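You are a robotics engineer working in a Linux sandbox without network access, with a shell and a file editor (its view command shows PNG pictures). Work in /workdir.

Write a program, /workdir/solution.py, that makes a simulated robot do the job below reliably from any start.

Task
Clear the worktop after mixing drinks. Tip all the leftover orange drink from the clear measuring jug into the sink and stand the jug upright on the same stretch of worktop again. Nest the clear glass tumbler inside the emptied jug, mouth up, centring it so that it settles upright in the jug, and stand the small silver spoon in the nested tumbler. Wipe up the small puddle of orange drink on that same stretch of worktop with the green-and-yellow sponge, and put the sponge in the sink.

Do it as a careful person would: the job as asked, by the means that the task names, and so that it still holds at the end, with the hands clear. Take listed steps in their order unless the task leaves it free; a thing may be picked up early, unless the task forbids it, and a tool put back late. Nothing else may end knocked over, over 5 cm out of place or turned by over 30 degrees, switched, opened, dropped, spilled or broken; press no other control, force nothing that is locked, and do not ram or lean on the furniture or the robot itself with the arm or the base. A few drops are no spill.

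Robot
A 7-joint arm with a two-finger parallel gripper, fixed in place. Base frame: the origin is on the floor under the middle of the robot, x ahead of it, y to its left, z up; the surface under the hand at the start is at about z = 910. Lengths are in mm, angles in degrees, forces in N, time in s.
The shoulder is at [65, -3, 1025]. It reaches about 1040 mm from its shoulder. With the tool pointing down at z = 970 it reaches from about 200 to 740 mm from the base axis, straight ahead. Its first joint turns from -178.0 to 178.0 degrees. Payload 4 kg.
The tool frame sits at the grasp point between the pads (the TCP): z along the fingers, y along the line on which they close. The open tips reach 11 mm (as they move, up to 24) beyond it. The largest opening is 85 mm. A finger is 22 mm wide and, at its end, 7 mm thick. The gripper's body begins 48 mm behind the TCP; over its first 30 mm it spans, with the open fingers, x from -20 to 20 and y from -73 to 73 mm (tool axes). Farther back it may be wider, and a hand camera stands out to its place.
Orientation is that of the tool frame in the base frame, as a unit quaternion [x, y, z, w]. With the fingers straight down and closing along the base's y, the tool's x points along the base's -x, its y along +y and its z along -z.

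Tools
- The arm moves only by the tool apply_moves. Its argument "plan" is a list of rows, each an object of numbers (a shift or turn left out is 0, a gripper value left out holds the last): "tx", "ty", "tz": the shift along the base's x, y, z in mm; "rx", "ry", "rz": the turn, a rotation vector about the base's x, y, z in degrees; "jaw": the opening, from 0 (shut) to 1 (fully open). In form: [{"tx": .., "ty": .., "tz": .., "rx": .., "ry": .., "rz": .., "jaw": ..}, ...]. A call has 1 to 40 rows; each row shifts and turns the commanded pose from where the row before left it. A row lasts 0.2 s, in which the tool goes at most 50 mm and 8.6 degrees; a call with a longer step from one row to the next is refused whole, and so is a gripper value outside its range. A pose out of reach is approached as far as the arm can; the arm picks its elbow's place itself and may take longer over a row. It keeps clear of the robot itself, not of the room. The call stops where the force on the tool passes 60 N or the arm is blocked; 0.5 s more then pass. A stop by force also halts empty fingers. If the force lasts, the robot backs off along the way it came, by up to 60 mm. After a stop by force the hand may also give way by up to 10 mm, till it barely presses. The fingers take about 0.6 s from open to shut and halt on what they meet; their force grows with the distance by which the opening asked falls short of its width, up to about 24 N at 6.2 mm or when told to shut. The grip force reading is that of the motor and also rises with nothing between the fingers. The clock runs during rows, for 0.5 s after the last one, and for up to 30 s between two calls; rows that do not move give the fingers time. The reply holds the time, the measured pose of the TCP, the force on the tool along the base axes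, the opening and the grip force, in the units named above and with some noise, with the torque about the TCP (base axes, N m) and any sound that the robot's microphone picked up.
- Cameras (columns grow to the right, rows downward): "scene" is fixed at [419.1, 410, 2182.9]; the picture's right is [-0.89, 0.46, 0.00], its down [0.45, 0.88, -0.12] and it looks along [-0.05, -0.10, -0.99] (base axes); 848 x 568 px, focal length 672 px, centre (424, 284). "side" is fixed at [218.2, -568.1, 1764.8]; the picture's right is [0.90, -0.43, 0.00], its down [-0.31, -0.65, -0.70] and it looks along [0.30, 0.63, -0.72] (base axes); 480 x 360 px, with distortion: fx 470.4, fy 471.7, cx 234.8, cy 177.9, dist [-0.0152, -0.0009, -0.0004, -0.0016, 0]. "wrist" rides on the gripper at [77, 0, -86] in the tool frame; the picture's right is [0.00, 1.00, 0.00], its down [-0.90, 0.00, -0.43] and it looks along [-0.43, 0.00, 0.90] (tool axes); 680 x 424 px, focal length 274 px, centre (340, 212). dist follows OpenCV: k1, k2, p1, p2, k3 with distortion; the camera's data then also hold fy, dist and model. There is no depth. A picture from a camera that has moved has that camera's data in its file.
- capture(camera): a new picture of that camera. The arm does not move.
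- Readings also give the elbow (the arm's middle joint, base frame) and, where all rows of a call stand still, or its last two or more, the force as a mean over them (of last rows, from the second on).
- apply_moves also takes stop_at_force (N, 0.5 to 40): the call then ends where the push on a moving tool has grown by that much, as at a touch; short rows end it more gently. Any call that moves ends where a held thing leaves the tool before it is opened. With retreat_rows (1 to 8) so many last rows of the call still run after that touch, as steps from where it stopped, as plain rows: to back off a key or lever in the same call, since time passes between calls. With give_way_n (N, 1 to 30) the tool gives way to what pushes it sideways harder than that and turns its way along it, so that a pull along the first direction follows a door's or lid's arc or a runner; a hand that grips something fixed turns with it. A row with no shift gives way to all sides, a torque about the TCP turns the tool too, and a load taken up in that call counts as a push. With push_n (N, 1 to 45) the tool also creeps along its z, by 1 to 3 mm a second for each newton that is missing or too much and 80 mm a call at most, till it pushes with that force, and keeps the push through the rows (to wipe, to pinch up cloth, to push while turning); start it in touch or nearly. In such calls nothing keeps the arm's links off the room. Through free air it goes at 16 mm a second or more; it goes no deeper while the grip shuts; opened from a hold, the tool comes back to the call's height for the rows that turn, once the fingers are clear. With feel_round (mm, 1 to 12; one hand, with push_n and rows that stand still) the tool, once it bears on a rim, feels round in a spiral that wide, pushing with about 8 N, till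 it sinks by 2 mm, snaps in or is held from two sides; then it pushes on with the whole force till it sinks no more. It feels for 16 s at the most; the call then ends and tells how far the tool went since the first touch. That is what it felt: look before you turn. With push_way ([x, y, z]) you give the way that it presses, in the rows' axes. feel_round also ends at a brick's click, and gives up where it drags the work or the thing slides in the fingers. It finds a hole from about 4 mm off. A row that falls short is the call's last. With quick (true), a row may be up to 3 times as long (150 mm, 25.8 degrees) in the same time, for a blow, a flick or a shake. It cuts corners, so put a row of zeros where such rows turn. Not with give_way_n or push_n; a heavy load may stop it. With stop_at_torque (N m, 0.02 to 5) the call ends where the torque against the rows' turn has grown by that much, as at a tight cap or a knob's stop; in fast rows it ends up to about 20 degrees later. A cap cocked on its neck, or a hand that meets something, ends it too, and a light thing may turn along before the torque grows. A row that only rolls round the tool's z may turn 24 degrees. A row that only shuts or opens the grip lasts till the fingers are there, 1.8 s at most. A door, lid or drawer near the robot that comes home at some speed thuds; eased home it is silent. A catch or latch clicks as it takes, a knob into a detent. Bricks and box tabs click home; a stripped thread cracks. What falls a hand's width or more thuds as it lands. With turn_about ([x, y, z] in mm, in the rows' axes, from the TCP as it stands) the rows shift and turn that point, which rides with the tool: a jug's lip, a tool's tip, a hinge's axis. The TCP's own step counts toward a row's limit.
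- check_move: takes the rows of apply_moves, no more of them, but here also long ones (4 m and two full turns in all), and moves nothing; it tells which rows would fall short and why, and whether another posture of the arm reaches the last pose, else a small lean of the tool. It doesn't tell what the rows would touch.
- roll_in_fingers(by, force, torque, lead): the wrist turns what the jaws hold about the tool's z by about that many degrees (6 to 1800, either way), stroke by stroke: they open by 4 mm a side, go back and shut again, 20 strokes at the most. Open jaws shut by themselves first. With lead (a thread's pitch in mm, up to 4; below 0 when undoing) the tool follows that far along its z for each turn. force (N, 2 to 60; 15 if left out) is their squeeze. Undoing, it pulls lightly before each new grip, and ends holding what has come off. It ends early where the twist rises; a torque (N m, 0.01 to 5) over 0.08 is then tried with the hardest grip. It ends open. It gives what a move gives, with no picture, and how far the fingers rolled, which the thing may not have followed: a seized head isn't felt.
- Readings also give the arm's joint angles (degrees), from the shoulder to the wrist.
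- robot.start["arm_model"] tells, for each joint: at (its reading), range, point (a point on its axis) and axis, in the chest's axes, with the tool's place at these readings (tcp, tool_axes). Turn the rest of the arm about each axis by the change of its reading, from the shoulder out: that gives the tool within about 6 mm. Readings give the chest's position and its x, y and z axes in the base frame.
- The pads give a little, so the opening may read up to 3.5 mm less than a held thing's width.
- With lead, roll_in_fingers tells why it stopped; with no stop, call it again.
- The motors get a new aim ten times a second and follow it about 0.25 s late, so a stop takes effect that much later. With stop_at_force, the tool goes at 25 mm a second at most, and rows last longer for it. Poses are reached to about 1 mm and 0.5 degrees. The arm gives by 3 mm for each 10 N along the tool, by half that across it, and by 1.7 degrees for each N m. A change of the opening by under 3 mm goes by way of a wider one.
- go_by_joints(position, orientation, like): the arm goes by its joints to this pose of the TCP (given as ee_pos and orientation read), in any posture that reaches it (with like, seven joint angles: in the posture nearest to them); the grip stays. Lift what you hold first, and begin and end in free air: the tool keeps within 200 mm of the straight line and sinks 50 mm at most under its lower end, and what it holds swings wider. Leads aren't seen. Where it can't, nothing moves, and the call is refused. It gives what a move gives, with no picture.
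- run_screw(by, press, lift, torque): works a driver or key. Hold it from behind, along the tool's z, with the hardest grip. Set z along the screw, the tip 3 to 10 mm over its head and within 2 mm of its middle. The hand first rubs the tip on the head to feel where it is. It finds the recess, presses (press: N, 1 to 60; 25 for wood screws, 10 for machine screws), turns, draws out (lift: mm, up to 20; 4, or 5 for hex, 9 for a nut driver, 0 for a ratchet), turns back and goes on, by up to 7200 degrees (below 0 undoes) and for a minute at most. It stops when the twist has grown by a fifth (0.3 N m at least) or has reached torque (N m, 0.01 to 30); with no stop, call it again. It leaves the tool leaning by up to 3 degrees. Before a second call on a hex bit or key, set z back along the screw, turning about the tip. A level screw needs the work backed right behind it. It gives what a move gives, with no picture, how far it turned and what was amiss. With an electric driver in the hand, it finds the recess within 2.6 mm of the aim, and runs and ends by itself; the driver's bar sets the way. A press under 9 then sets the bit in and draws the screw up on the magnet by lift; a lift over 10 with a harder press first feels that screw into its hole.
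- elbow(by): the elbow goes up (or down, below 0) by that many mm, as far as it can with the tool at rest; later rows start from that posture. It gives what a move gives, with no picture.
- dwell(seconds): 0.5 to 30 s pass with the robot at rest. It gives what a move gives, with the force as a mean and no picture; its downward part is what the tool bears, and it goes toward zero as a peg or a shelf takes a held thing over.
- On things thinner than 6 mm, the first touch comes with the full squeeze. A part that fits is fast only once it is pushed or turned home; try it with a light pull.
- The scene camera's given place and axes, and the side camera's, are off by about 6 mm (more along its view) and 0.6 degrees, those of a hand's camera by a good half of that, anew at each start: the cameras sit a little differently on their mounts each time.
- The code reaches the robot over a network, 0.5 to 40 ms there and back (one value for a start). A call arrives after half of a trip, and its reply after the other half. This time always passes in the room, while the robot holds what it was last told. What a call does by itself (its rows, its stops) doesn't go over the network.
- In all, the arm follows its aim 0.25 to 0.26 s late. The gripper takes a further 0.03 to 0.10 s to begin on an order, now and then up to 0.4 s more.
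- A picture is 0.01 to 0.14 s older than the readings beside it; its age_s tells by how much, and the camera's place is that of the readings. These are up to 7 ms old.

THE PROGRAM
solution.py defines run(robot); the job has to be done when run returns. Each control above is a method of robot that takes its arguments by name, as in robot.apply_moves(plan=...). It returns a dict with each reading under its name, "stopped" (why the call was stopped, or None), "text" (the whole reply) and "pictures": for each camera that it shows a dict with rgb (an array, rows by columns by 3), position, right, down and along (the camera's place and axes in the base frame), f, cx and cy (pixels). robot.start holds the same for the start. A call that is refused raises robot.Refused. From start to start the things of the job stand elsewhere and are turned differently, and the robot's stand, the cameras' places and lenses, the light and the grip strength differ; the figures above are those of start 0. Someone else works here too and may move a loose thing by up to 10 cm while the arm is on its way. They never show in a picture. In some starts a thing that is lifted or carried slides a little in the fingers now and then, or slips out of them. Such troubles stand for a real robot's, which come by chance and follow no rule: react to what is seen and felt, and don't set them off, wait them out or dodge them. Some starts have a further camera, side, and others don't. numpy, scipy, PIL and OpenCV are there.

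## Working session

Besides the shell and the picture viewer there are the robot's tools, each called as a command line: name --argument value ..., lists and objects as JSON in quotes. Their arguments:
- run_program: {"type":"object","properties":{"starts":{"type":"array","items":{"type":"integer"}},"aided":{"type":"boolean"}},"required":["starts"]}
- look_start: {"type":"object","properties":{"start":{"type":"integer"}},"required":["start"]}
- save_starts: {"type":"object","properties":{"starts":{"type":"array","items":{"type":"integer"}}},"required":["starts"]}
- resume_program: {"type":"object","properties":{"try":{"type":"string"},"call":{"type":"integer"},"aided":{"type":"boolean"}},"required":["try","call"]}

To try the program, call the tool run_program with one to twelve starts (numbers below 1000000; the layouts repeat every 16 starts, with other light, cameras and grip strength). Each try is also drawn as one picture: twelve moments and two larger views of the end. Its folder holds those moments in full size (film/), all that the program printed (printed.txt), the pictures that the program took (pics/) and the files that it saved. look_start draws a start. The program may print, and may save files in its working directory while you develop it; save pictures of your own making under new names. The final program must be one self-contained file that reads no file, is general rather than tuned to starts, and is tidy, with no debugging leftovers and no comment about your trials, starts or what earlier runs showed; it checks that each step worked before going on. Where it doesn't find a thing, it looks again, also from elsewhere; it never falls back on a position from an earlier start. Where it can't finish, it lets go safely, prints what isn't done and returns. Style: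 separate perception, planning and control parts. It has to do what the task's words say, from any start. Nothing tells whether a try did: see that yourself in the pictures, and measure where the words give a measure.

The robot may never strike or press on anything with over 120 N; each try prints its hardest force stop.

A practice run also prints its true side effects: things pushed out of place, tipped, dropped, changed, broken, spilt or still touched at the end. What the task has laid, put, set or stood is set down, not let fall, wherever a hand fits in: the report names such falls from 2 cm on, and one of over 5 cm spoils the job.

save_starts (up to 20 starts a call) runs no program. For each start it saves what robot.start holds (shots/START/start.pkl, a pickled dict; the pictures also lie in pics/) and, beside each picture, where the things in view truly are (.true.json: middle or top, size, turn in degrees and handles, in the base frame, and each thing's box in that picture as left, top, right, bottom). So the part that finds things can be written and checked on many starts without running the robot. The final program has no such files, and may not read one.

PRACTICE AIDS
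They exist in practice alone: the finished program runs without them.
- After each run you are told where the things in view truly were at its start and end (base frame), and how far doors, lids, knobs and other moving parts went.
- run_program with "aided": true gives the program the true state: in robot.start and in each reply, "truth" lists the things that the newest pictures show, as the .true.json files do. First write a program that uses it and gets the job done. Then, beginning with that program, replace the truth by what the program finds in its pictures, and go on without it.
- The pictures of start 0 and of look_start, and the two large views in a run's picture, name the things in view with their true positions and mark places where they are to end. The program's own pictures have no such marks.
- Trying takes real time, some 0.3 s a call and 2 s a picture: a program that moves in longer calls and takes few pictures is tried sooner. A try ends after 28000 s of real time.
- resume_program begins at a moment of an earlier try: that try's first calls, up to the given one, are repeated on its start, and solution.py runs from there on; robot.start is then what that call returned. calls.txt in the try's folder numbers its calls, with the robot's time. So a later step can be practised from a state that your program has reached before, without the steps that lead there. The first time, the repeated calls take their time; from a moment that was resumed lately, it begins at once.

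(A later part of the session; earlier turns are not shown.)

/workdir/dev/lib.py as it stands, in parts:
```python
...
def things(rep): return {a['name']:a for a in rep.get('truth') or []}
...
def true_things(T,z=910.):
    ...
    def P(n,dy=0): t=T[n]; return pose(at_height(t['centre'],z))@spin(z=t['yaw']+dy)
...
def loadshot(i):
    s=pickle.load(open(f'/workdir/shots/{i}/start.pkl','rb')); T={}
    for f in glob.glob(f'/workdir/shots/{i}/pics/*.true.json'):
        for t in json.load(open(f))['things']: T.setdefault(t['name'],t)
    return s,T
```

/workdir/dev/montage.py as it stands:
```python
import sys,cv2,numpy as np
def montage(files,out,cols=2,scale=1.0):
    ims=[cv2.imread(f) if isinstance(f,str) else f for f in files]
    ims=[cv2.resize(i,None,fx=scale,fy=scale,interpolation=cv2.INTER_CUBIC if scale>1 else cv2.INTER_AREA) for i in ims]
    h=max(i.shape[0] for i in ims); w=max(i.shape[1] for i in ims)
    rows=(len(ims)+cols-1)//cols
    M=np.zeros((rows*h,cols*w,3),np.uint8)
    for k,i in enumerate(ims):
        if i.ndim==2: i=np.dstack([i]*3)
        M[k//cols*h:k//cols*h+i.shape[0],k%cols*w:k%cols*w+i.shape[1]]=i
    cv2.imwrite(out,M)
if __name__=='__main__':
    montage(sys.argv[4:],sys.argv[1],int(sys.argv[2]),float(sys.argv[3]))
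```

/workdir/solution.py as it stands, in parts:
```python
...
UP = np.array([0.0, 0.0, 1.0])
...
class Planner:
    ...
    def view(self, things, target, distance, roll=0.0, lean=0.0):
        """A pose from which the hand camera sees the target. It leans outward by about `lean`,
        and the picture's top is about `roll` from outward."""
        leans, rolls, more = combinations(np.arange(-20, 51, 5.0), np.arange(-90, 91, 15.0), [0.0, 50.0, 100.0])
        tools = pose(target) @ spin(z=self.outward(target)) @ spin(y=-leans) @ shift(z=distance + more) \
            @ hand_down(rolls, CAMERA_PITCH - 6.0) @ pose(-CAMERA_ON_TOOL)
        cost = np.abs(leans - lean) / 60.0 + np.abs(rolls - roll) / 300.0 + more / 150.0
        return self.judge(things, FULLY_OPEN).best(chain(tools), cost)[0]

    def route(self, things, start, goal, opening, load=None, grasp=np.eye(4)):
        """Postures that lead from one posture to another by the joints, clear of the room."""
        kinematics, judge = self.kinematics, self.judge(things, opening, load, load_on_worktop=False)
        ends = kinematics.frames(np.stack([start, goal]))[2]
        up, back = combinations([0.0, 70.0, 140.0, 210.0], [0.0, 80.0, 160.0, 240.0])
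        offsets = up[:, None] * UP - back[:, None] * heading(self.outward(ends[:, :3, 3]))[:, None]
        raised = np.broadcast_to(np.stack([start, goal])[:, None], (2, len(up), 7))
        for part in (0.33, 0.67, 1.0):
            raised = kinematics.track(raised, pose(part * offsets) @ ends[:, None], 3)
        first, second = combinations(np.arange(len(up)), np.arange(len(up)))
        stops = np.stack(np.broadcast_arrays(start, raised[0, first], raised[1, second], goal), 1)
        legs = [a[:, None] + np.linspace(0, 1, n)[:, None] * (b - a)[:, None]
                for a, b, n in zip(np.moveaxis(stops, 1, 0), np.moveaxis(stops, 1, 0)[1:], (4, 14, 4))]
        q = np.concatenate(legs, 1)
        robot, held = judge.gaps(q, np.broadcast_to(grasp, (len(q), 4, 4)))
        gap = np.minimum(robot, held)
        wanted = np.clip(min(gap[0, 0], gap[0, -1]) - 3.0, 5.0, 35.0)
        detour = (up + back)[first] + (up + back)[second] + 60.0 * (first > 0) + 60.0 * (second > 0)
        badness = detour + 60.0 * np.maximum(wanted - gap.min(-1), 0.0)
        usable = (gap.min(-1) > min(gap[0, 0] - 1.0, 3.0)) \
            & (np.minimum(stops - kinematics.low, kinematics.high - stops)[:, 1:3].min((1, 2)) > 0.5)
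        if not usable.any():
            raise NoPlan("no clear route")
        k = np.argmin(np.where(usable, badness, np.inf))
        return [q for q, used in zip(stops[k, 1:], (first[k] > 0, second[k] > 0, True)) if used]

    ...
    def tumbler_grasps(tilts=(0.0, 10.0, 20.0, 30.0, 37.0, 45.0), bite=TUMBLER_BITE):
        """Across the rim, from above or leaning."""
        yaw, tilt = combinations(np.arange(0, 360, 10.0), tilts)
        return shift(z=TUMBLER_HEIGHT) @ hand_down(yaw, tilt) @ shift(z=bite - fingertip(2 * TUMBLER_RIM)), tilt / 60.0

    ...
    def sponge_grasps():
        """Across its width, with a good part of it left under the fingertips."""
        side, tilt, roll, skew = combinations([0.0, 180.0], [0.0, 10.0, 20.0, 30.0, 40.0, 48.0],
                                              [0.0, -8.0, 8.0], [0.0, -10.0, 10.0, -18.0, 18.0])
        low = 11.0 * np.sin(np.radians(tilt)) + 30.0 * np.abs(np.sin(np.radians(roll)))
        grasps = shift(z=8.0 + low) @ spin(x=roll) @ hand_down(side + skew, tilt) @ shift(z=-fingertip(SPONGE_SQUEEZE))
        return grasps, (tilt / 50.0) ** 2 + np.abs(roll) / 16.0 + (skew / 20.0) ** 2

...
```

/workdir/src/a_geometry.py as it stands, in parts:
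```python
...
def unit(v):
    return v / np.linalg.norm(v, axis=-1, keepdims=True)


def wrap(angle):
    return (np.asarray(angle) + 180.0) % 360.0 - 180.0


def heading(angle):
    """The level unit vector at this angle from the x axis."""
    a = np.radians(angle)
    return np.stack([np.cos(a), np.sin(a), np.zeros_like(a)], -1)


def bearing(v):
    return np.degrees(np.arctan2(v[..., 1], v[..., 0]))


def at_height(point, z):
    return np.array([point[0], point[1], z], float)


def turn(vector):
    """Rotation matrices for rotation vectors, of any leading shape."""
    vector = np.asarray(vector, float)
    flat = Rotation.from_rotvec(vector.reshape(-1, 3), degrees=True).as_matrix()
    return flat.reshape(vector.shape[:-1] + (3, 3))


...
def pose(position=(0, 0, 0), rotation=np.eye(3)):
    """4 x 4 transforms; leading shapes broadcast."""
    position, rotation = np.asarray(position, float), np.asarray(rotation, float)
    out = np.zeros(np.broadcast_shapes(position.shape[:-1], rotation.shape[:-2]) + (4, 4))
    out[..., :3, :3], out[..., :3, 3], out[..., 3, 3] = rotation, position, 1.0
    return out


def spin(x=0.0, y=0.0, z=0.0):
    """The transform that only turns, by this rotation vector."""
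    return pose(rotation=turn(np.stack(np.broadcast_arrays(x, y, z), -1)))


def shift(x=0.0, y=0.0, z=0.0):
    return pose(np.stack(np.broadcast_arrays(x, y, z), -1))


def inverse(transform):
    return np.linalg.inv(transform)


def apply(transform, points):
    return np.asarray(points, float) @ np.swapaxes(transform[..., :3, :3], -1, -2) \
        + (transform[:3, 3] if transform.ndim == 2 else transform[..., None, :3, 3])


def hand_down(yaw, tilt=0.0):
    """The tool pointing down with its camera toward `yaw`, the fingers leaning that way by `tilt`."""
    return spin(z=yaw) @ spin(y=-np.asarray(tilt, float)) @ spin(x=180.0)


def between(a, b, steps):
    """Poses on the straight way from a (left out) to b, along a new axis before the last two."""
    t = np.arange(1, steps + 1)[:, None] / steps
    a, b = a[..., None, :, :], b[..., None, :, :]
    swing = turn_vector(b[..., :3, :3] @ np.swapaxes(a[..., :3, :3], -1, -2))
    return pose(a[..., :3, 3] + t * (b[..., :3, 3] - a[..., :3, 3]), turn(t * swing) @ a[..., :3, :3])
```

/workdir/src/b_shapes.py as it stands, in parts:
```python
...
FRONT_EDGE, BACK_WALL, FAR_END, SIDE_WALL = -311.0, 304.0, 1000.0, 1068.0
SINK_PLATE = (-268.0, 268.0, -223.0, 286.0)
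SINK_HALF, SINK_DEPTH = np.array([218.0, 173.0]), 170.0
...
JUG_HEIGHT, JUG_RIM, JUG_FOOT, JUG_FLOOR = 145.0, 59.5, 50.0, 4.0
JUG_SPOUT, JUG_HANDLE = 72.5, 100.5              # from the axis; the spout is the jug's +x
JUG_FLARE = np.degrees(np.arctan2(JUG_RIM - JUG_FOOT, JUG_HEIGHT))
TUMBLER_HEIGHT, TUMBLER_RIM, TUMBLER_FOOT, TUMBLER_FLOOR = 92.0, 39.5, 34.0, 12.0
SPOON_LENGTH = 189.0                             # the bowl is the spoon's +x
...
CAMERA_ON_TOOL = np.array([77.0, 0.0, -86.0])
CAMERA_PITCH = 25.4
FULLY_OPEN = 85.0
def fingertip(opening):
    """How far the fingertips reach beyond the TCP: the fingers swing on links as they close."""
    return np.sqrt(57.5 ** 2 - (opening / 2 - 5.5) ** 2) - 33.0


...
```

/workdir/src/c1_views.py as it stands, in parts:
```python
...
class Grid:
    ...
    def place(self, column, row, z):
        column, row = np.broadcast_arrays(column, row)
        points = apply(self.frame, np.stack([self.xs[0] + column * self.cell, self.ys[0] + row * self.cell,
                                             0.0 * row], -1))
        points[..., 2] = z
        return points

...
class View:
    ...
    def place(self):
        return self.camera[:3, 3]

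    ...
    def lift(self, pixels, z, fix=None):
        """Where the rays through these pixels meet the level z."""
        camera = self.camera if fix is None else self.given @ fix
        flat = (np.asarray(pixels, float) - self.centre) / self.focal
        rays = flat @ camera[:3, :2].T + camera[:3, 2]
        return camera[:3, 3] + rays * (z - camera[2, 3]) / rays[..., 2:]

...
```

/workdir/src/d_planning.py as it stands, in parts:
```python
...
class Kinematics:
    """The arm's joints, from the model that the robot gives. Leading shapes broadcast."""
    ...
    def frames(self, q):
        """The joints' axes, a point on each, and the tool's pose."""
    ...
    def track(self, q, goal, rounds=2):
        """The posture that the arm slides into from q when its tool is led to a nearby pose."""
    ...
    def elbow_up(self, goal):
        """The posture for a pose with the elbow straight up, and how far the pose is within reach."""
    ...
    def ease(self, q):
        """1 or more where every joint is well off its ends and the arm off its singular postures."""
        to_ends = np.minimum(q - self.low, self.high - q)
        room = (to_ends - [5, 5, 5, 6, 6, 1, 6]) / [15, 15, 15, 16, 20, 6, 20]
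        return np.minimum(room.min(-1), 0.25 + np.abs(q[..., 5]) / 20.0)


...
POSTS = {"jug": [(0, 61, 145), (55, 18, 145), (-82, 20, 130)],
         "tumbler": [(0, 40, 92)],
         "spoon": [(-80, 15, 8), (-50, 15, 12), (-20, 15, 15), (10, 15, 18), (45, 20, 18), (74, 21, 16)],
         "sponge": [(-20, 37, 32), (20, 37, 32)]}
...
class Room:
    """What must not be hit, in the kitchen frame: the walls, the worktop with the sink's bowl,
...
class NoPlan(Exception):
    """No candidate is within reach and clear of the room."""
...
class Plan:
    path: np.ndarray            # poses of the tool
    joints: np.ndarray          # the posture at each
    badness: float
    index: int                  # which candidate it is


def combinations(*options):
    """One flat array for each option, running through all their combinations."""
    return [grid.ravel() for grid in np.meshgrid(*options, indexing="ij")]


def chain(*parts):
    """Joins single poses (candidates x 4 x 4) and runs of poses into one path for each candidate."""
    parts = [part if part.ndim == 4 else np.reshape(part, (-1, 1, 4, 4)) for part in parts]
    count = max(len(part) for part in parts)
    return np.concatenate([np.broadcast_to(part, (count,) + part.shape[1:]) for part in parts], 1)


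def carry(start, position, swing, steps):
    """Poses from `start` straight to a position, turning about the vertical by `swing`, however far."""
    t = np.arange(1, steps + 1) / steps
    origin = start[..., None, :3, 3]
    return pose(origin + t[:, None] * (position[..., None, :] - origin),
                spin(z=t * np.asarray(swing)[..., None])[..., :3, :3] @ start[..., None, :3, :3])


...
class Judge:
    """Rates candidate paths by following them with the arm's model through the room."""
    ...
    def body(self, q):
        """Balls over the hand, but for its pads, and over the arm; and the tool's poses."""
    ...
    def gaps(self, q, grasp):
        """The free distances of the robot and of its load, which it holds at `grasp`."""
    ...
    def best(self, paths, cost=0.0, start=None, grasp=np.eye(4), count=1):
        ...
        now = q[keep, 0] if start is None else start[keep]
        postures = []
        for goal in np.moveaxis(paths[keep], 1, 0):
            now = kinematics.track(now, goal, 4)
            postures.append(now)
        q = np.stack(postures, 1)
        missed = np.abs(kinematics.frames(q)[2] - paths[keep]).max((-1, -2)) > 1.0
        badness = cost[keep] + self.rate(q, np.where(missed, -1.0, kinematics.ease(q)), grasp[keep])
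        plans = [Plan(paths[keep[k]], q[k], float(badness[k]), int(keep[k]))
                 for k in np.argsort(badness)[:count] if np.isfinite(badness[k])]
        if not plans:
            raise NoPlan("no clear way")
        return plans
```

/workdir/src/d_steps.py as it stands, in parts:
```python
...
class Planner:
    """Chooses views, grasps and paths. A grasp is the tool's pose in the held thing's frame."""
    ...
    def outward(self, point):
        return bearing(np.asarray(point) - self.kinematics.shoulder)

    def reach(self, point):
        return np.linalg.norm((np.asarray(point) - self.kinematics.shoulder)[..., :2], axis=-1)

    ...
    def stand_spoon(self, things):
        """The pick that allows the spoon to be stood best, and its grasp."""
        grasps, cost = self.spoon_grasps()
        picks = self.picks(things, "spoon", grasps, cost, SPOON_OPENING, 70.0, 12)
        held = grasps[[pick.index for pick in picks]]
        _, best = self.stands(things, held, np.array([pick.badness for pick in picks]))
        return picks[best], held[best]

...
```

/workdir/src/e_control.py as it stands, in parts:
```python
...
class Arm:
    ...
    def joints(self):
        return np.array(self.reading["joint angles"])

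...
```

```bash
cd /workdir/dev; cat > t5.py <<'E'
from lib import *
old=Judge.best
def best(self,paths,cost=0.0,start=None,grasp=np.eye(4),count=1):
    global last; last=(self,paths); return old(self,paths,cost,start,grasp,count)
Judge.best=best
for i,j in ((4,(353,34)),):
    s,T=loadshot(i); th=true_things(T); P=Planner(s); K=inverse(th.kitchen)
    p=apply(th.kitchen,[*j,0]); th.jug=pose(p)@spin(z=P.outward(p)+90); th.tumbler=th.jug.copy()
    try: pk,G=P.stand_spoon(th); print('ok',pk.badness)
    except NoPlan:
        J,paths=last; q,reach=J.kinematics.elbow_up(paths); e=J.kinematics.ease(q); r,_=J.gaps(q,np.broadcast_to(np.eye(4),(len(q),4,4)))
        for k in range(1,72,3): print(k,'%.0f'%wrap(bearing(paths[k,0,:3,2])-P.outward(p)),q[k,0],reach[k].min().round(),e[k].round(2),r[k])
E
python3 t5.py
```

```text
1 -157 [ -8.   72.1   0.    8.1 110.8 164.  110.9] -102.0 [-8.  -8.2 -8.2 -8.1] [ 26.2   2.2 -22.5 -36.5]
4 -142 [ -3.   71.6   0.    8.1 102.8 154.5 104.2] -76.0 [-6.4 -6.5 -6.5 -6.5] [ 21.7  -5.4 -22.  -34.6]
7 -127 [  1.9  70.8   0.    8.1  98.9 144.6 101.9] -38.0 [-4.8 -4.8 -4.9 -4.9] [ 23.6   1.3 -12.8 -20.2]
10 -112 [  6.4  65.2   0.   18.8  90.4 134.6  92.9] 10.0 [-3.1 -2.9 -2.8 -2.7] [ 32.9   8.9 -32.4 -56.9]
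13 -97 [ 10.3  50.8   0.   49.6  78.7 121.9  73.5] 66.0 [-1.  -0.6 -0.5 -0.3] [  0.   -0.  -10.3 -21.3]
16 -82 [ 13.5  40.6   0.   70.   78.3 108.7  65. ] 130.0 [1.2 1.6 1.7 1.9] [-15.9 -15.9 -22.9 -13.9]
19 -67 [15.5 31.3  0.  87.2 82.4 95.6 59.1] 198.0 [3.2 2.9 2.8 2.7] [ -1.4  -1.4  -6.8 -13.9]
22 -52 [ 15.5  22.6   0.  102.2  90.5  82.5  53.7] 266.0 [2.3 2.  1.8 1.7] [ 65.2  10.2   2.  -13. ]
25 -37 [ 12.3  14.3   0.  114.9 103.   68.6  47.5] 329.0 [1.5 1.2 1.  0.8] [ 70.5  10.2   2.  -13. ]
28 -22 [  4.1   7.2   0.  124.4 123.3  53.2  37.2] 379.0 [0.9 0.5 0.3 0.1] [ 70.5  10.2   1.8 -13.2]
31 -7 [ -10.2    2.9    0.   129.3  -20.3  -40.  -166.8] 406.0 [ 0.1 -0.2 -0.4 -0.5] [ 70.8  10.3   1.5 -13.4]
34 8 [-27.    3.6   0.  128.5  29.  -41.8 157.2] 402.0 [ 0.6  0.1 -0.1 -0.3] [ 70.6  10.    1.  -13.7]
37 23 [ -39.8    8.9    0.   122.2 -118.8   55.9  -43.1] 368.0 [1.1 0.7 0.4 0.2] [ 70.7   9.9   0.5 -13.7]
40 38 [ -46.5   16.4    0.   111.8 -100.6   70.7  -52.4] 314.0 [1.7 1.4 1.2 1. ] [ 70.7   9.8   0.4 -13.7]
43 53 [-48.7  24.9   0.   98.5 -89.1  84.2 -58.6] 248.0 [2.5 2.2 2.  1.9] [ 70.8   9.9   0.3 -13.6]
46 68 [-48.1  33.7   0.   82.9 -82.   97.1 -64.2] 180.0 [3.1 3.2 3.  3. ] [ 70.8   9.9 -12.  -13.5]
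49 83 [-45.8  43.1   0.   65.1 -78.7 110.1 -70.7] 113.0 [1.  1.3 1.5 1.6] [ 70.8  10.  -24.3 -29.4]
52 98 [-42.3  53.9   0.   43.3 -80.6 123.3 -80.5] 51.0 [-1.2 -0.9 -0.7 -0.6] [ 70.8  10.  -24.2 -23.7]
55 113 [ -38.2   70.1    0.     8.1  -96.3  134.9 -104.5] -4.0 [-3.1 -3.2 -3.1 -3. ] [ 69.   10.1  -3.8 -13.2]
58 128 [ -33.6   71.1    0.     8.1  -98.8  145.1 -105.1] -49.0 [-4.8 -4.9 -5.  -5. ] [ 57.6   1.5 -15.4 -28.3]
61 143 [ -28.7   71.7    0.     8.1 -102.8  155.  -107.5] -83.0 [-6.5 -6.6 -6.6 -6.6] [ 53.    5.8 -12.3 -24.1]
64 158 [ -23.6   72.1    0.     8.1 -111.1  164.5 -114.6] -106.0 [-8.1 -8.2 -8.3 -8.2] [ 46.8   2.2 -20.7 -38.4]
67 173 [ -18.4   72.3    0.     8.1   39.7 -172.7   37.5] -117.0 [-9.4 -9.8 -9.8 -9.6] [ 42.4   3.8 -17.  -39.3]
70 -172 [ -13.2   72.3    0.     8.1  -42.  -172.4  -43.1] -116.0 [-9.4 -9.8 -9.8 -9.5] [ 37.3  -1.  -19.9 -39.7]
```

```bash
cd /workdir; python3 - <<'E'
s=open('src/d_planning.py').read()
s=s.replace('''    index: int                  # which candidate it is
''','''    index: int                  # which candidate it is
    grasp: np.ndarray           # the tool's pose in the frame of the thing that it takes or holds
''')
s=s.replace("float(badness[k]), int(keep[k]))","float(badness[k]), int(keep[k]), grasp[keep[k]])")
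open('src/d_planning.py','w').write(s)
E
cat > src/d_steps.py <<'E'


OPENINGS = {"jug": 34.0, "tumbler": FULLY_OPEN, "spoon": 30.0, "sponge": FULLY_OPEN}     # on the way in
TUMBLER_BITE = 14.0                 # how far the fingertips reach down the tumbler when it is nested
SPOON_TIP = np.array([SPOON_LENGTH / 2, 0.0, 8.0])
SPONGE_SQUEEZE = 44.0
POUR_ANGLE = 108.0
STANDOFF = 60.0                     # the hand stops this far from a thing for a last look


def backed_off(tools, distance):
    """The tool drawn back from a grasp, half along its fingers and half upward."""
    return pose(unit(UP - tools[..., :3, 2]) * distance) @ tools


def jug_grasps():
    """Pinches of the rim, clear of the spout and the handle, leaning along the rim; and their costs."""
    around, side, tilt = combinations([s * a for a in range(60, 151, 15) for s in (-1, 1)], [-90, 90],
                                      [0.0, 15.0, 30.0, 40.0])
    grasps = spin(z=around) @ shift(JUG_RIM - 2.5, 0, JUG_HEIGHT - 14.0) @ spin(y=JUG_FLARE) \
        @ hand_down(side, tilt) @ shift(z=-8.0)
    return grasps, 0.25 * (tilt / 40.0) ** 2 + 0.2 * ((np.abs(around) - 130.0) / 70.0) ** 2


def tumbler_grasps(tilts=(0.0, 10.0), bite=TUMBLER_BITE):
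    """Across the rim, from above or leaning."""
    yaw, tilt = combinations(np.arange(0, 360, 10.0), tilts)
    return shift(z=TUMBLER_HEIGHT) @ hand_down(yaw, tilt) @ shift(z=bite - fingertip(2 * TUMBLER_RIM)), tilt / 60.0


def spoon_grasps(tilts=(0.0, 10.0, 20.0), hold=-40.0):
    """Across the handle where it has risen off the worktop, which the fingertips' lowest corner touches."""
    side, tilt, roll, skew = combinations([0.0, 180.0], tilts, [0.0, -7.0, 7.0, -14.0, 14.0], [0.0, -10.0, 10.0])
    low = 11.0 * np.abs(np.sin(np.radians(tilt))) + 10.0 * np.abs(np.sin(np.radians(roll)))
    grasps = shift(x=hold, z=low) @ spin(x=roll) @ spin(z=skew) @ spin(y=-tilt) @ hand_down(side) \
        @ shift(z=-fingertip(OPENINGS["spoon"]))
    return grasps, 0.3 * ((tilt - 7.0) / 15.0) ** 2 + (roll / 14.0) ** 2 + np.abs(skew) / 30.0


def sponge_grasps():
    """Across its width, with a good part of it left under the fingertips."""
    side, tilt, roll, skew = combinations([0.0, 180.0], [0.0, 10.0, 20.0, 30.0, 40.0, 48.0],
                                          [0.0, -8.0, 8.0], [0.0, -10.0, 10.0, -18.0, 18.0])
    low = 11.0 * np.sin(np.radians(tilt)) + 30.0 * np.abs(np.sin(np.radians(roll)))
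    grasps = shift(z=9.0 + low) @ spin(x=roll) @ hand_down(side + skew, tilt) @ shift(z=-fingertip(SPONGE_SQUEEZE))
    return grasps, (tilt / 50.0) ** 2 + np.abs(roll) / 16.0 + (skew / 20.0) ** 2


def gather(picks):
    """Last poses, grasps, last postures and badnesses of some picks, as arrays."""
    return [np.array(column) for column in zip(*[(p.path[-1], p.grasp, p.joints[-1], p.badness) for p in picks])]


class Planner:
    """Chooses views, grasps and paths. The path of a pick is: standoff, grasp, then the lift."""

    def __init__(self, start):
        self.kinematics = Kinematics(start)

    def judge(self, things, opening, load=None, without=(), **options):
        return Judge(self.kinematics, Room(things, (load, *without)), opening, load, **options)

    def outward(self, point):
        return bearing(np.asarray(point) - self.kinematics.shoulder)

    def reach(self, point):
        return np.linalg.norm((np.asarray(point) - self.kinematics.shoulder)[..., :2], axis=-1)

    # ---- Looking and travelling

    def view(self, things, target, distance, roll=0.0, lean=0.0):
        """A pose from which the hand camera sees the target. It leans outward by about `lean`,
        and the picture's top is about `roll` from outward."""
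        leans, rolls, more = combinations(np.arange(-20, 51, 5.0), np.arange(-90, 91, 15.0), [0.0, 50.0, 100.0])
        tools = pose(target) @ spin(z=self.outward(target)) @ spin(y=-leans) @ shift(z=distance + more) \
            @ hand_down(rolls, CAMERA_PITCH - 6.0) @ pose(-CAMERA_ON_TOOL)
        cost = np.abs(leans - lean) / 60.0 + np.abs(rolls - roll) / 300.0 + more / 150.0
        return self.judge(things, FULLY_OPEN).best(chain(tools), cost)[0]

    def route(self, things, start, goal, opening, load=None, grasp=np.eye(4)):
        """Postures, not far apart, that lead from one posture to another clear of the room."""
        kinematics, judge = self.kinematics, self.judge(things, opening, load, load_on_worktop=False)
        ends = kinematics.frames(np.stack([start, goal]))[2]
        up, back = combinations([0.0, 70.0, 140.0, 210.0], [0.0, 80.0, 160.0, 240.0])
        offsets = up[:, None] * UP - back[:, None] * heading(self.outward(ends[:, :3, 3]))[:, None]
        raised = np.broadcast_to(np.stack([start, goal])[:, None], (2, len(up), 7))
        for part in (0.33, 0.67, 1.0):
            raised = kinematics.track(raised, pose(part * offsets) @ ends[:, None], 3)
        first, second = combinations(np.arange(len(up)), np.arange(len(up)))
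        stops = np.stack(np.broadcast_arrays(start, raised[0, first], raised[1, second], goal), 1)
        legs = [a[:, None] + np.linspace(0, 1, n)[:, None] * (b - a)[:, None]
                for a, b, n in zip(np.moveaxis(stops, 1, 0), np.moveaxis(stops, 1, 0)[1:], (4, 14, 4))]
        q = np.concatenate(legs, 1)
        gap = np.minimum(*judge.gaps(q, np.broadcast_to(grasp, (len(q), 4, 4))))
        wanted = np.clip(min(gap[0, 0], gap[0, -1]) - 3.0, 5.0, 35.0)
        detour = (up + back)[first] + (up + back)[second] + 60.0 * (first > 0) + 60.0 * (second > 0)
        badness = detour + 60.0 * np.maximum(wanted - gap.min(-1), 0.0)
        usable = (gap.min(-1) > min(gap[0, 0] - 1.0, 3.0)) \
            & (np.minimum(stops - kinematics.low, kinematics.high - stops)[:, 1:3].min((1, 2)) > 0.5)
        if not usable.any():
            raise NoPlan("no clear route")
        k = np.argmin(np.where(usable, badness, np.inf))
        stops = stops[k, [True, first[k] > 0, second[k] > 0, True]]
        return [a + t * (b - a) for a, b in zip(stops, stops[1:])
                for t in np.linspace(0, 1, int(np.abs(b - a).max() / 55.0) + 2)[1:]]

    # ---- Taking things

    def picks(self, things, name, grasps, cost, lift, count):
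        tools = getattr(things, name) @ grasps
        inward = -heading(self.outward(tools[:, :3, 3]))
        paths = chain(backed_off(tools, STANDOFF), tools, shift(z=15.0) @ tools, pose(lift * (UP + 0.3 * inward)) @ tools)
        return self.judge(things, OPENINGS[name], without=[name]).best(paths, cost, grasp=grasps, count=count)

    def jug_picks(self, things):
        """Good picks of the jug that differ from one another."""
        grasps, cost = jug_grasps()
        k, rise, draw = combinations(np.arange(len(grasps)), [45.0, 125.0], [0.0, 50.0, 100.0, 160.0])
        tools = things.jug @ grasps[k]
        lifted = pose(rise[:, None] * UP - draw[:, None] * heading(self.outward(things.jug[:3, 3]))) @ tools
        clear = shift(z=20.0) @ tools
        paths = chain(backed_off(tools, 0.75 * STANDOFF), tools, clear, between(clear, lifted, 3))
        distinct = {}
        for pick in self.judge(things, OPENINGS["jug"], "jug").best(
                paths, cost[k] + draw / 800.0 + rise / 600.0, grasp=grasps[k], count=150):
            distinct.setdefault((k[pick.index], rise[pick.index]), pick)
        return list(distinct.values())[:36]

    def pick_for_use(self, things, name):
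        """The pick that suits the thing's step best; its badness takes in that of the step."""
        if name == "jug":
            picks, use = self.jug_picks(things), self.pour
        elif name == "tumbler":
            picks, use = self.picks(things, name, *tumbler_grasps(), 25.0, 16), self.nest
        elif name == "spoon":
            picks, use = self.picks(things, name, *spoon_grasps(), 70.0, 12), self.stand
        else:
            picks, use = self.picks(things, name, *sponge_grasps(), 60.0, 10), self.wipe
        plan = use(things, *gather(picks))
        return replace(picks[plan.index], badness=plan.badness)

    def picks_to_fetch(self, things, name):
        """Picks that need only serve to bring the thing to a better place."""
        if name == "jug":
            return self.jug_picks(things)[:6]
        if name == "tumbler":
            return self.picks(things, name, *tumbler_grasps((0.0, 10.0, 20.0, 30.0, 37.0, 45.0), 22.0), 30.0, 3)
        if name == "spoon":
            return self.picks(things, name, *spoon_grasps(np.arange(-30.0, 41.0, 10.0), 0.0), 40.0, 3)
        raise NoPlan(f"the {name} is out of reach")

    def pick(self, things, name, patience):
        """The pick for a thing's step; or, where that is worse than `patience` or cannot be had, a
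        pick to fetch it first. Tells which of the two it is."""
        direct = None
        with suppress(NoPlan):
            direct = self.pick_for_use(things, name)
        if direct is None or direct.badness > patience:
            with suppress(NoPlan):
                for pick in self.picks_to_fetch(things, name):
                    with suppress(NoPlan):
                        plan = self.bring_near(things, name, pick.path[-1], pick.grasp, pick.joints[-1])
                        if direct is None or plan.badness + pick.badness < direct.badness:
                            return pick, False
        if direct is None:
            raise NoPlan(f"the hand cannot get at the {name}")
        return direct, True

    # ---- Setting things down

    def places(self, things, name, space):
        """Poses on the worktop for a thing, within easy reach and out of the way; and their costs."""
        x, y, across = combinations(np.arange(SINK_PLATE[1] + 60.0, FAR_END - 60.0, 20.0),
                                    np.arange(FRONT_EDGE + 65.0, BACK_WALL - 60.0, 20.0),
                                    [-120.0, -90.0, -60.0, 60.0, 90.0, 120.0] if name == "jug" else range(0, 360, 30))
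        spots = apply(things.kitchen, np.stack([x, y, 0 * x], -1))
        near = self.reach(spots) < 640.0
        spots, across = spots[near], across[near]
        places, posts = pose(spots) @ spin(z=self.outward(spots) + across), np.array(POSTS[name], float)
        centres = apply(places, posts[:, :1] * [1, 0, 0])
        local = apply(inverse(things.kitchen), centres)
        inside = (np.minimum(local[..., 1] - FRONT_EDGE, local[..., 0] - SINK_PLATE[1] + 25.0) - posts[:, 1]).min(-1)
        beside = Room(things, [name]).gap(centres + 5.0 * UP, posts[:, 1], worktop=False)
        dry = (np.linalg.norm(centres - things.puddle[:3, 3], axis=-1) - posts[:, 1]).min(-1) - things.puddle_radius
        out = np.linalg.norm(centres[:, :, None, :2] - space[:, :2], axis=-1) - posts[:, 1:2]
        above = np.maximum(space[:, 2] - things.level - posts[:, 2:], 0.0)
        free = (np.hypot(np.maximum(out, 0.0), above) - space[:, 3]).min((1, 2), initial=99.0)
        cost = sum(np.maximum(1.0 - room, 0.0) ** 2 for room in (free / 35.0, beside / 55.0, inside / 60.0, dry / 35.0)) \
            + (np.maximum(self.reach(spots) - 500.0, 0) / 110.0) ** 2
        cost = np.where((inside > 20.0) & (beside > 10.0) & (dry > 8.0), cost, np.inf)
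        keep = np.argsort(cost)[:min(np.isfinite(cost).sum(), 400)]
        return places[keep], cost[keep]

    def set_down(self, things, name, tool, grasp, posture, space, outlook):
        """The way of a held thing to a place that leaves a good outlook; the last pose stands it there."""
        places, cost = self.places(things, name, space)
        held = tool @ inverse(grasp)
        k, way, rise, draw = combinations(np.arange(len(places)), [-360.0, 0.0, 360.0], [40.0, 125.0, 175.0], [0.0, 80.0])
        swing = wrap(bearing(places[k, :3, 0]) - bearing(held[:3, 0])) + way
        keep = (np.abs(swing) < 270.0) & ((rise > 100.0) | (draw == 0.0))
        k, swing, rise, draw = k[keep], swing[keep], rise[keep], draw[keep]
        start = pose(at_height(held[:3, 3], things.level) + rise[:, None] * UP
                     - draw[:, None] * heading(self.outward(held[:3, 3]))) @ spin(z=bearing(held[:3, 0]))
        travel = carry(start, places[k, :3, 3] + rise[:, None] * UP, swing, 8)
        paths = chain(start, travel, shift(z=20.0) @ places[k], places[k]) @ grasp
        cost = cost[k] + np.abs(swing) / 900.0 + rise / 600.0 + draw / 800.0
        judge, plans = self.judge(things, OPENINGS[name], name), []
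        for group in sorted(set(zip(rise, draw))):
            among = np.flatnonzero((rise == group[0]) & (draw == group[1]))
            with suppress(NoPlan):
                plans += judge.best(paths[among], cost[among], posture, grasp, count=40)
        rated = []
        for plan in sorted(plans, key=lambda plan: plan.badness):
            if len(rated) == 10 or any(other.badness < plan.badness + 0.6 for other in rated):
                break
            if all(np.abs(other.path[-1] - plan.path[-1])[:3].dot([50, 50, 0, 1]).max() > 50.0 for other in rated):
                then = replace(things, **{name: plan.path[-1] @ inverse(grasp)})
                rated.append(replace(plan, badness=plan.badness + outlook(then)))
        if not rated:
            raise NoPlan(f"no place for the {name}")
        return min(rated, key=lambda plan: plan.badness)

    def effort(self, things, name, may_fetch=False):
        """How hard the step with this thing will be."""
        with suppress(NoPlan):
            return self.pick_for_use(things, name).badness
        with suppress(NoPlan):
            if may_fetch:
                return 1.5 + self.picks_to_fetch(things, name)[0].badness
        return 10.0

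    def bring_near(self, things, name, tool, grasp, posture):
        """To where the thing can be taken anew for its step."""
        return self.set_down(things, name, tool, grasp, posture, np.zeros((0, 4)), lambda then: self.effort(then, name))

    def stand_jug(self, things, tool, grasp, posture):
        """To where the tumbler and the spoon go in well, and the jug is not in the hand's way."""
        space = [np.append(things.puddle[:3, 3] + 100.0 * UP, things.puddle_radius + 70.0)[None]]
        bare = replace(things, jug=None)
        for name, grasps in (("tumbler", tumbler_grasps()), ("spoon", spoon_grasps()), ("sponge", sponge_grasps())):
            with suppress(NoPlan):
                centres, radii, _ = self.judge(bare, OPENINGS[name]).body(self.picks(bare, name, *grasps, 40.0, 1)[0].joints[1])
                space.append(np.column_stack([centres, radii]))

        def outlook(then):
            nested = replace(then, tumbler=then.jug)
            return self.effort(then, "tumbler", True) + self.effort(nested, "spoon", True) + self.effort(nested, "sponge")

        return self.set_down(things, "jug", tool, grasp, posture, np.concatenate(space), outlook)

    # ---- The steps. Each takes ways of holding its thing, as `gather` gives them, and returns the
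    # ---- best plan; the plan's index tells which of these ways it starts from.

    def pour(self, things, tools, grasps, postures, cost):
        """Ten poses lead over the sink; the rest tip the jug about its spout."""
        k, swing, x, height = combinations(np.arange(len(tools)), np.arange(-240, 241, 15.0), [10.0, 95.0], [55.0, 100.0])
        jugs = (tools @ inverse(grasps))[k]
        yaw = bearing(jugs[:, :3, 0]) + swing
        lip = apply(things.kitchen, np.stack([x, 0 * x - 50.0, height], -1)) - 25.0 * heading(yaw)
        high = lip * [1, 1, 0] + (jugs[:, 2, 3] + JUG_HEIGHT)[:, None] * UP
        angles = np.linspace(0.0, POUR_ANGLE, 9)[1:]
        lips = high[:, None] + np.minimum(angles / 65.0, 1.0)[:, None] * (lip - high)[:, None]
        tipping = pose(lips) @ spin(z=yaw)[:, None] @ spin(y=angles) @ shift(-JUG_SPOUT, 0.0, -JUG_HEIGHT)
        travel = carry(pose(jugs[:, :3, 3]) @ spin(z=yaw - swing), high - JUG_SPOUT * heading(yaw) - JUG_HEIGHT * UP, swing, 10)
        plan = self.judge(things, 6.0, "jug", load_on_worktop=False).best(
            chain(travel, tipping) @ grasps[k][:, None], cost[k] + np.abs(swing) / 900.0 + height / 400.0,
            postures[k], grasps[k])[0]
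        return replace(plan, index=k[plan.index])

    def nest(self, things, tools, grasps, postures, cost):
        """Nine poses lead up and over the jug; the rest down into it, a finger on the spout's side."""
        k, side, way, draw, lean = combinations(np.arange(len(tools)), [-90.0, 90.0], [-360.0, 0.0, 360.0],
                                                [0.0, 70.0, 140.0], [0.0, 10.0])
        swing = wrap(bearing(things.jug[:3, 0]) + side - bearing(np.cross(UP, tools[k, :3, 1]))) + way
        keep = np.abs(swing) < 200.0
        k, swing, draw, lean = k[keep], swing[keep], draw[keep], lean[keep]
        held, height = tools[k] @ inverse(grasps[k]), things.level + JUG_HEIGHT + 22.0
        raised = pose(held[:, :3, 3] * [1, 1, 0] + height * UP - draw[:, None] * heading(self.outward(held[:, :3, 3]))) \
            @ spin(z=bearing(held[:, :3, 0]))
        travel = carry(raised, at_height(things.jug[:3, 3], height), swing, 6)
        down = between(travel[:, -1], shift(z=things.level + JUG_FLOOR + 40.0 - height) @ travel[:, -1], 4)
        rims = chain(between(held, raised, 3), travel, down) @ shift(z=TUMBLER_HEIGHT)
        share = np.array([0.33, 0.67] + [1.0] * 7 + [0.7, 0.35, 0.0, 0.0])
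        rims[..., :3, :3] = turn((lean[:, None] * share)[..., None] * heading(self.outward(rims[..., :3, 3]) - 90.0)) \
            @ rims[..., :3, :3]
        paths = rims @ shift(z=-TUMBLER_HEIGHT) @ grasps[k][:, None]
        cost = cost[k] + np.abs(swing) / 600.0 + draw / 800.0 + lean / 25.0
        # The descent into the jug is close by design; only the way there must keep clear of it.
        outside = self.judge(things, FULLY_OPEN, "tumbler").best(paths[:, :9], cost, postures[k], grasps[k], count=40)
        chosen = [plan.index for plan in outside]
        plan = self.judge(things, FULLY_OPEN, without=["jug", "tumbler"]).best(
            paths[chosen], [plan.badness for plan in outside], postures[k][chosen], grasps[k][chosen])[0]
        return replace(plan, index=k[chosen[plan.index]])

    def stand(self, things, tools, grasps, postures, cost):
        """The spoon, bowl down and leaning away from the hand, from over the jug to the tumbler's floor."""
        k, yaw, lean = combinations(np.arange(len(grasps)), np.arange(0, 360, 15.0), [8.0, 14.0, 20.0])
        floor = at_height(things.tumbler[:3, 3], things.level + JUG_FLOOR + TUMBLER_FLOOR)
        standing = pose(floor) @ spin(z=yaw) @ shift(x=0.6 * lean) @ spin(y=90.0 - lean) @ pose(-SPOON_TIP) @ grasps[k]
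        entering = pose(TUMBLER_HEIGHT * UP - 0.5 * lean[:, None] * heading(yaw)) @ standing
        paths = chain(shift(z=JUG_HEIGHT + 10.0 - TUMBLER_HEIGHT) @ entering, entering, between(entering, standing, 2))
        wall = [(*point[:2], 3.0, JUG_HEIGHT) for point in apply(things.jug, JUG_RIM * heading(np.arange(0, 360, 15.0)))]
        wall += [(*apply(things.jug, [x, 0, 0])[:2], radius, top) for x, radius, top in POSTS["jug"][1:]]
        judge = self.judge(replace(things, bystanders=things.bystanders + wall), OPENINGS["spoon"], without=["spoon", "jug"])
        plan = judge.best(paths, cost[k] + (20.0 - lean) / 60.0, grasp=grasps[k])[0]
        return replace(plan, index=k[plan.index])

    def wipe(self, things, tools, grasps, postures, cost):
        """The sponge over the puddle, on it, at the two ends of a stroke across it, and over it again."""
        k, yaw = combinations(np.arange(len(grasps)), np.arange(0, 360, 15.0))
        middle, half = pose(things.puddle[:3, 3]) @ spin(z=yaw), things.puddle_radius + 15.0
        paths = chain(shift(z=90.0) @ middle, middle, middle @ shift(y=half), middle @ shift(y=-half),
                      shift(z=90.0) @ middle) @ grasps[k][:, None]
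        turning = np.abs(self.kinematics.elbow_up(paths[:, 0])[0] - postures[k]).max(-1)
        plan = self.judge(things, SPONGE_SQUEEZE, "sponge").best(paths, cost[k] + turning / 1500.0, grasp=grasps[k])[0]
        return replace(plan, index=k[plan.index])

    def into_sink(self, things, grasp, posture):
        """The sponge from over the sink down to its floor, beside the drain."""
        x, y, yaw = combinations([-110.0, -60.0, 0.0, 60.0, 110.0], [-70.0, -35.0, 0.0, 35.0], np.arange(0, 360, 15.0))
        lying = things.kitchen @ shift(x, y, -SINK_DEPTH) @ spin(z=yaw) @ grasp
        above = shift(z=SINK_DEPTH + 70.0) @ lying
        cost = np.maximum(1 - np.hypot(x, y) / 100.0, 0) ** 2 + np.hypot(x - 80.0, y + 35.0) / 1500.0 \
            + np.abs(self.kinematics.elbow_up(above)[0] - posture).max(-1) / 1500.0
        return self.judge(things, FULLY_OPEN, "sponge").best(chain(above, between(above, lying, 5)), cost, grasp=grasp)[0]
E
cat > dev/tplan.py <<'E'
from lib import *
def desc(G): z=G[:3,2]; return 't%.0f'%np.degrees(np.arccos(min(1,-z[2])))
def sim(s,th,verbose=True):
    P=Planner(s); K=inverse(th.kitchen); out=[]; step='jug'; t0=time.time()
    def take(name):
        nonlocal th
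        for n in range(3):
            pick,direct=P.pick(th,name,2.0 if n==0 else 99)
            if direct: out.append('%s b%.1f %s'%(name,pick.badness,desc(pick.grasp))); return pick
            sd=P.bring_near(th,name,pick.path[-1],pick.grasp,pick.joints[-1]); th=replace(th,**{name:sd.path[-1]@inverse(pick.grasp)})
            out.append('FETCH b%.1f %s b%.1f %s'%(pick.badness,desc(pick.grasp),sd.badness,apply(K,getattr(th,name)[:3,3])[:2].round()))
        raise NoPlan('loop')
    try:
        pick=take('jug'); G=pick.grasp; pl=P.pour(th,*gather([pick])); step='stand'
        sd=P.stand_jug(th,pl.path[9],G,pl.joints[9]); th=replace(th,jug=sd.path[-1]@inverse(G)); out.append('stand b%.1f %s r%.0f'%(sd.badness,apply(K,th.jug[:3,3])[:2].round(),P.reach(th.jug[:3,3]))); step='tumbler'
        pick=take('tumbler'); th=replace(th,tumbler=th.jug.copy()); step='spoon'
        pick=take('spoon'); pl=P.stand(th,*gather([pick])); r=P.route(th,pick.joints[-1],pl.joints[0],12,'spoon',pick.grasp); out.append(desc(pl.path[0])); th=replace(th,spoon=None,bystanders=th.bystanders+[(*th.jug[:2,3],85,190)]); step='sponge'
        pick=take('sponge'); G=pick.grasp; w=P.wipe(th,*gather([pick])); step='sink'; sk=P.into_sink(th,G,w.joints[-1])
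        r=P.route(th,pick.joints[-1],w.joints[0],50,'sponge',G); r2=P.route(th,w.joints[-1],sk.joints[0],50,'sponge',G); step=None
    except NoPlan as e: out.append(f'FAIL at {step}: {e}')
    if verbose or step: print(' | '.join(out),'t%.0f'%(time.time()-t0))
    return step
if __name__=='__main__':
    for i in map(int,sys.argv[1:]) if sys.argv[1:] else range(16):
        s,T=loadshot(i); print(i,end=' '); sim(s,true_things(T))
E
cd dev; python3 tplan.py
```

```text
0 jug b0.7 t30 | stand b1.7 [ 708. -146.] r579 | tumbler b0.5 t0 | spoon b0.2 t10 | t60 | sponge b0.0 t0 t1
1 jug b0.8 t30 | stand b1.1 [ 588. -206.] r464 | tumbler b0.4 t0 | spoon b0.2 t10 | t60 | sponge b0.3 t20 t1
2 jug b0.8 t15 | stand b0.6 [ 628. -186.] r463 | tumbler b0.0 t0 | spoon b0.2 t10 | t60 | sponge b0.2 t20 t1
3 jug b0.7 t15 | stand b0.7 [ 648. -186.] r497 | tumbler b0.0 t0 | spoon b0.3 t20 | t50 | sponge b0.0 t0 t1
4 jug b1.0 t30 | stand b3.8 [368.  34.] r544 | tumbler b0.3 t10 | FETCH b0.4 t10 b0.5 [ 628. -246.] | spoon b0.2 t10 | t60 | sponge b0.0 t0 t3
5 jug b0.9 t30 | stand b3.0 [ 588. -186.] r520 | tumbler b0.3 t10 | FETCH b0.3 t7 b0.8 [ 388. -246.] | spoon b0.2 t10 | t60 | sponge b0.0 t0 t2
6 jug b0.4 t15 | stand b3.4 [ 708. -206.] r573 | FETCH b0.3 t20 b0.7 [348. -66.] | tumbler b0.5 t0 | spoon b0.2 t10 | t60 | sponge b0.7 t40 t2
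7 jug b0.6 t30 | stand b4.9 [ 768. -226.] r629 | tumbler b1.2 t0 | spoon b0.6 t10 | t60 | sponge b0.7 t30 t2
8 jug b0.9 t40 | stand b2.7 [ 588. -206.] r524 | FETCH b0.6 t37 b0.2 [328. -86.] | tumbler b0.0 t0 | spoon b0.3 t20 | t50 | sponge b0.0 t0 t2
9 jug b0.7 t40 | stand b3.3 [ 788. -206.] r603 | FETCH b0.3 t20 b0.5 [ 548. -206.] | tumbler b0.5 t0 | spoon b0.2 t10 | t60 | sponge b0.0 t0 t3
10 jug b1.2 t30 | stand b2.1 [ 648. -226.] r520 | tumbler b0.1 t0 | spoon b1.4 t24 | t51 | sponge b0.1 t10 t2
11 jug b0.5 t30 | stand b0.6 [ 588. -206.] r477 | tumbler b0.0 t0 | spoon b0.2 t10 | t60 | sponge b0.1 t10 t1
12 jug b0.7 t30 | stand b1.2 [ 588. -206.] r470 | tumbler b0.1 t0 | spoon b0.5 t20 | t50 | sponge b0.0 t0 t2
13 jug b0.7 t4 | stand b0.8 [ 588. -146.] r500 | tumbler b0.0 t0 | spoon b0.2 t10 | t60 | sponge b0.2 t20 t2
14 jug b0.9 t30 | stand b3.0 [ 568. -106.] r566 | FETCH b0.5 t30 b0.9 [ 468. -226.] | tumbler b0.5 t0 | spoon b0.2 t10 | t60 | sponge b0.0 t0 t4
15 jug b1.6 t15 | stand b3.0 [348.  14.] r567 | FETCH b0.3 t20 b0.8 [ 488. -186.] | tumbler b0.5 t0 | spoon b0.2 t10 | t60 | sponge b0.1 t0 t4
```

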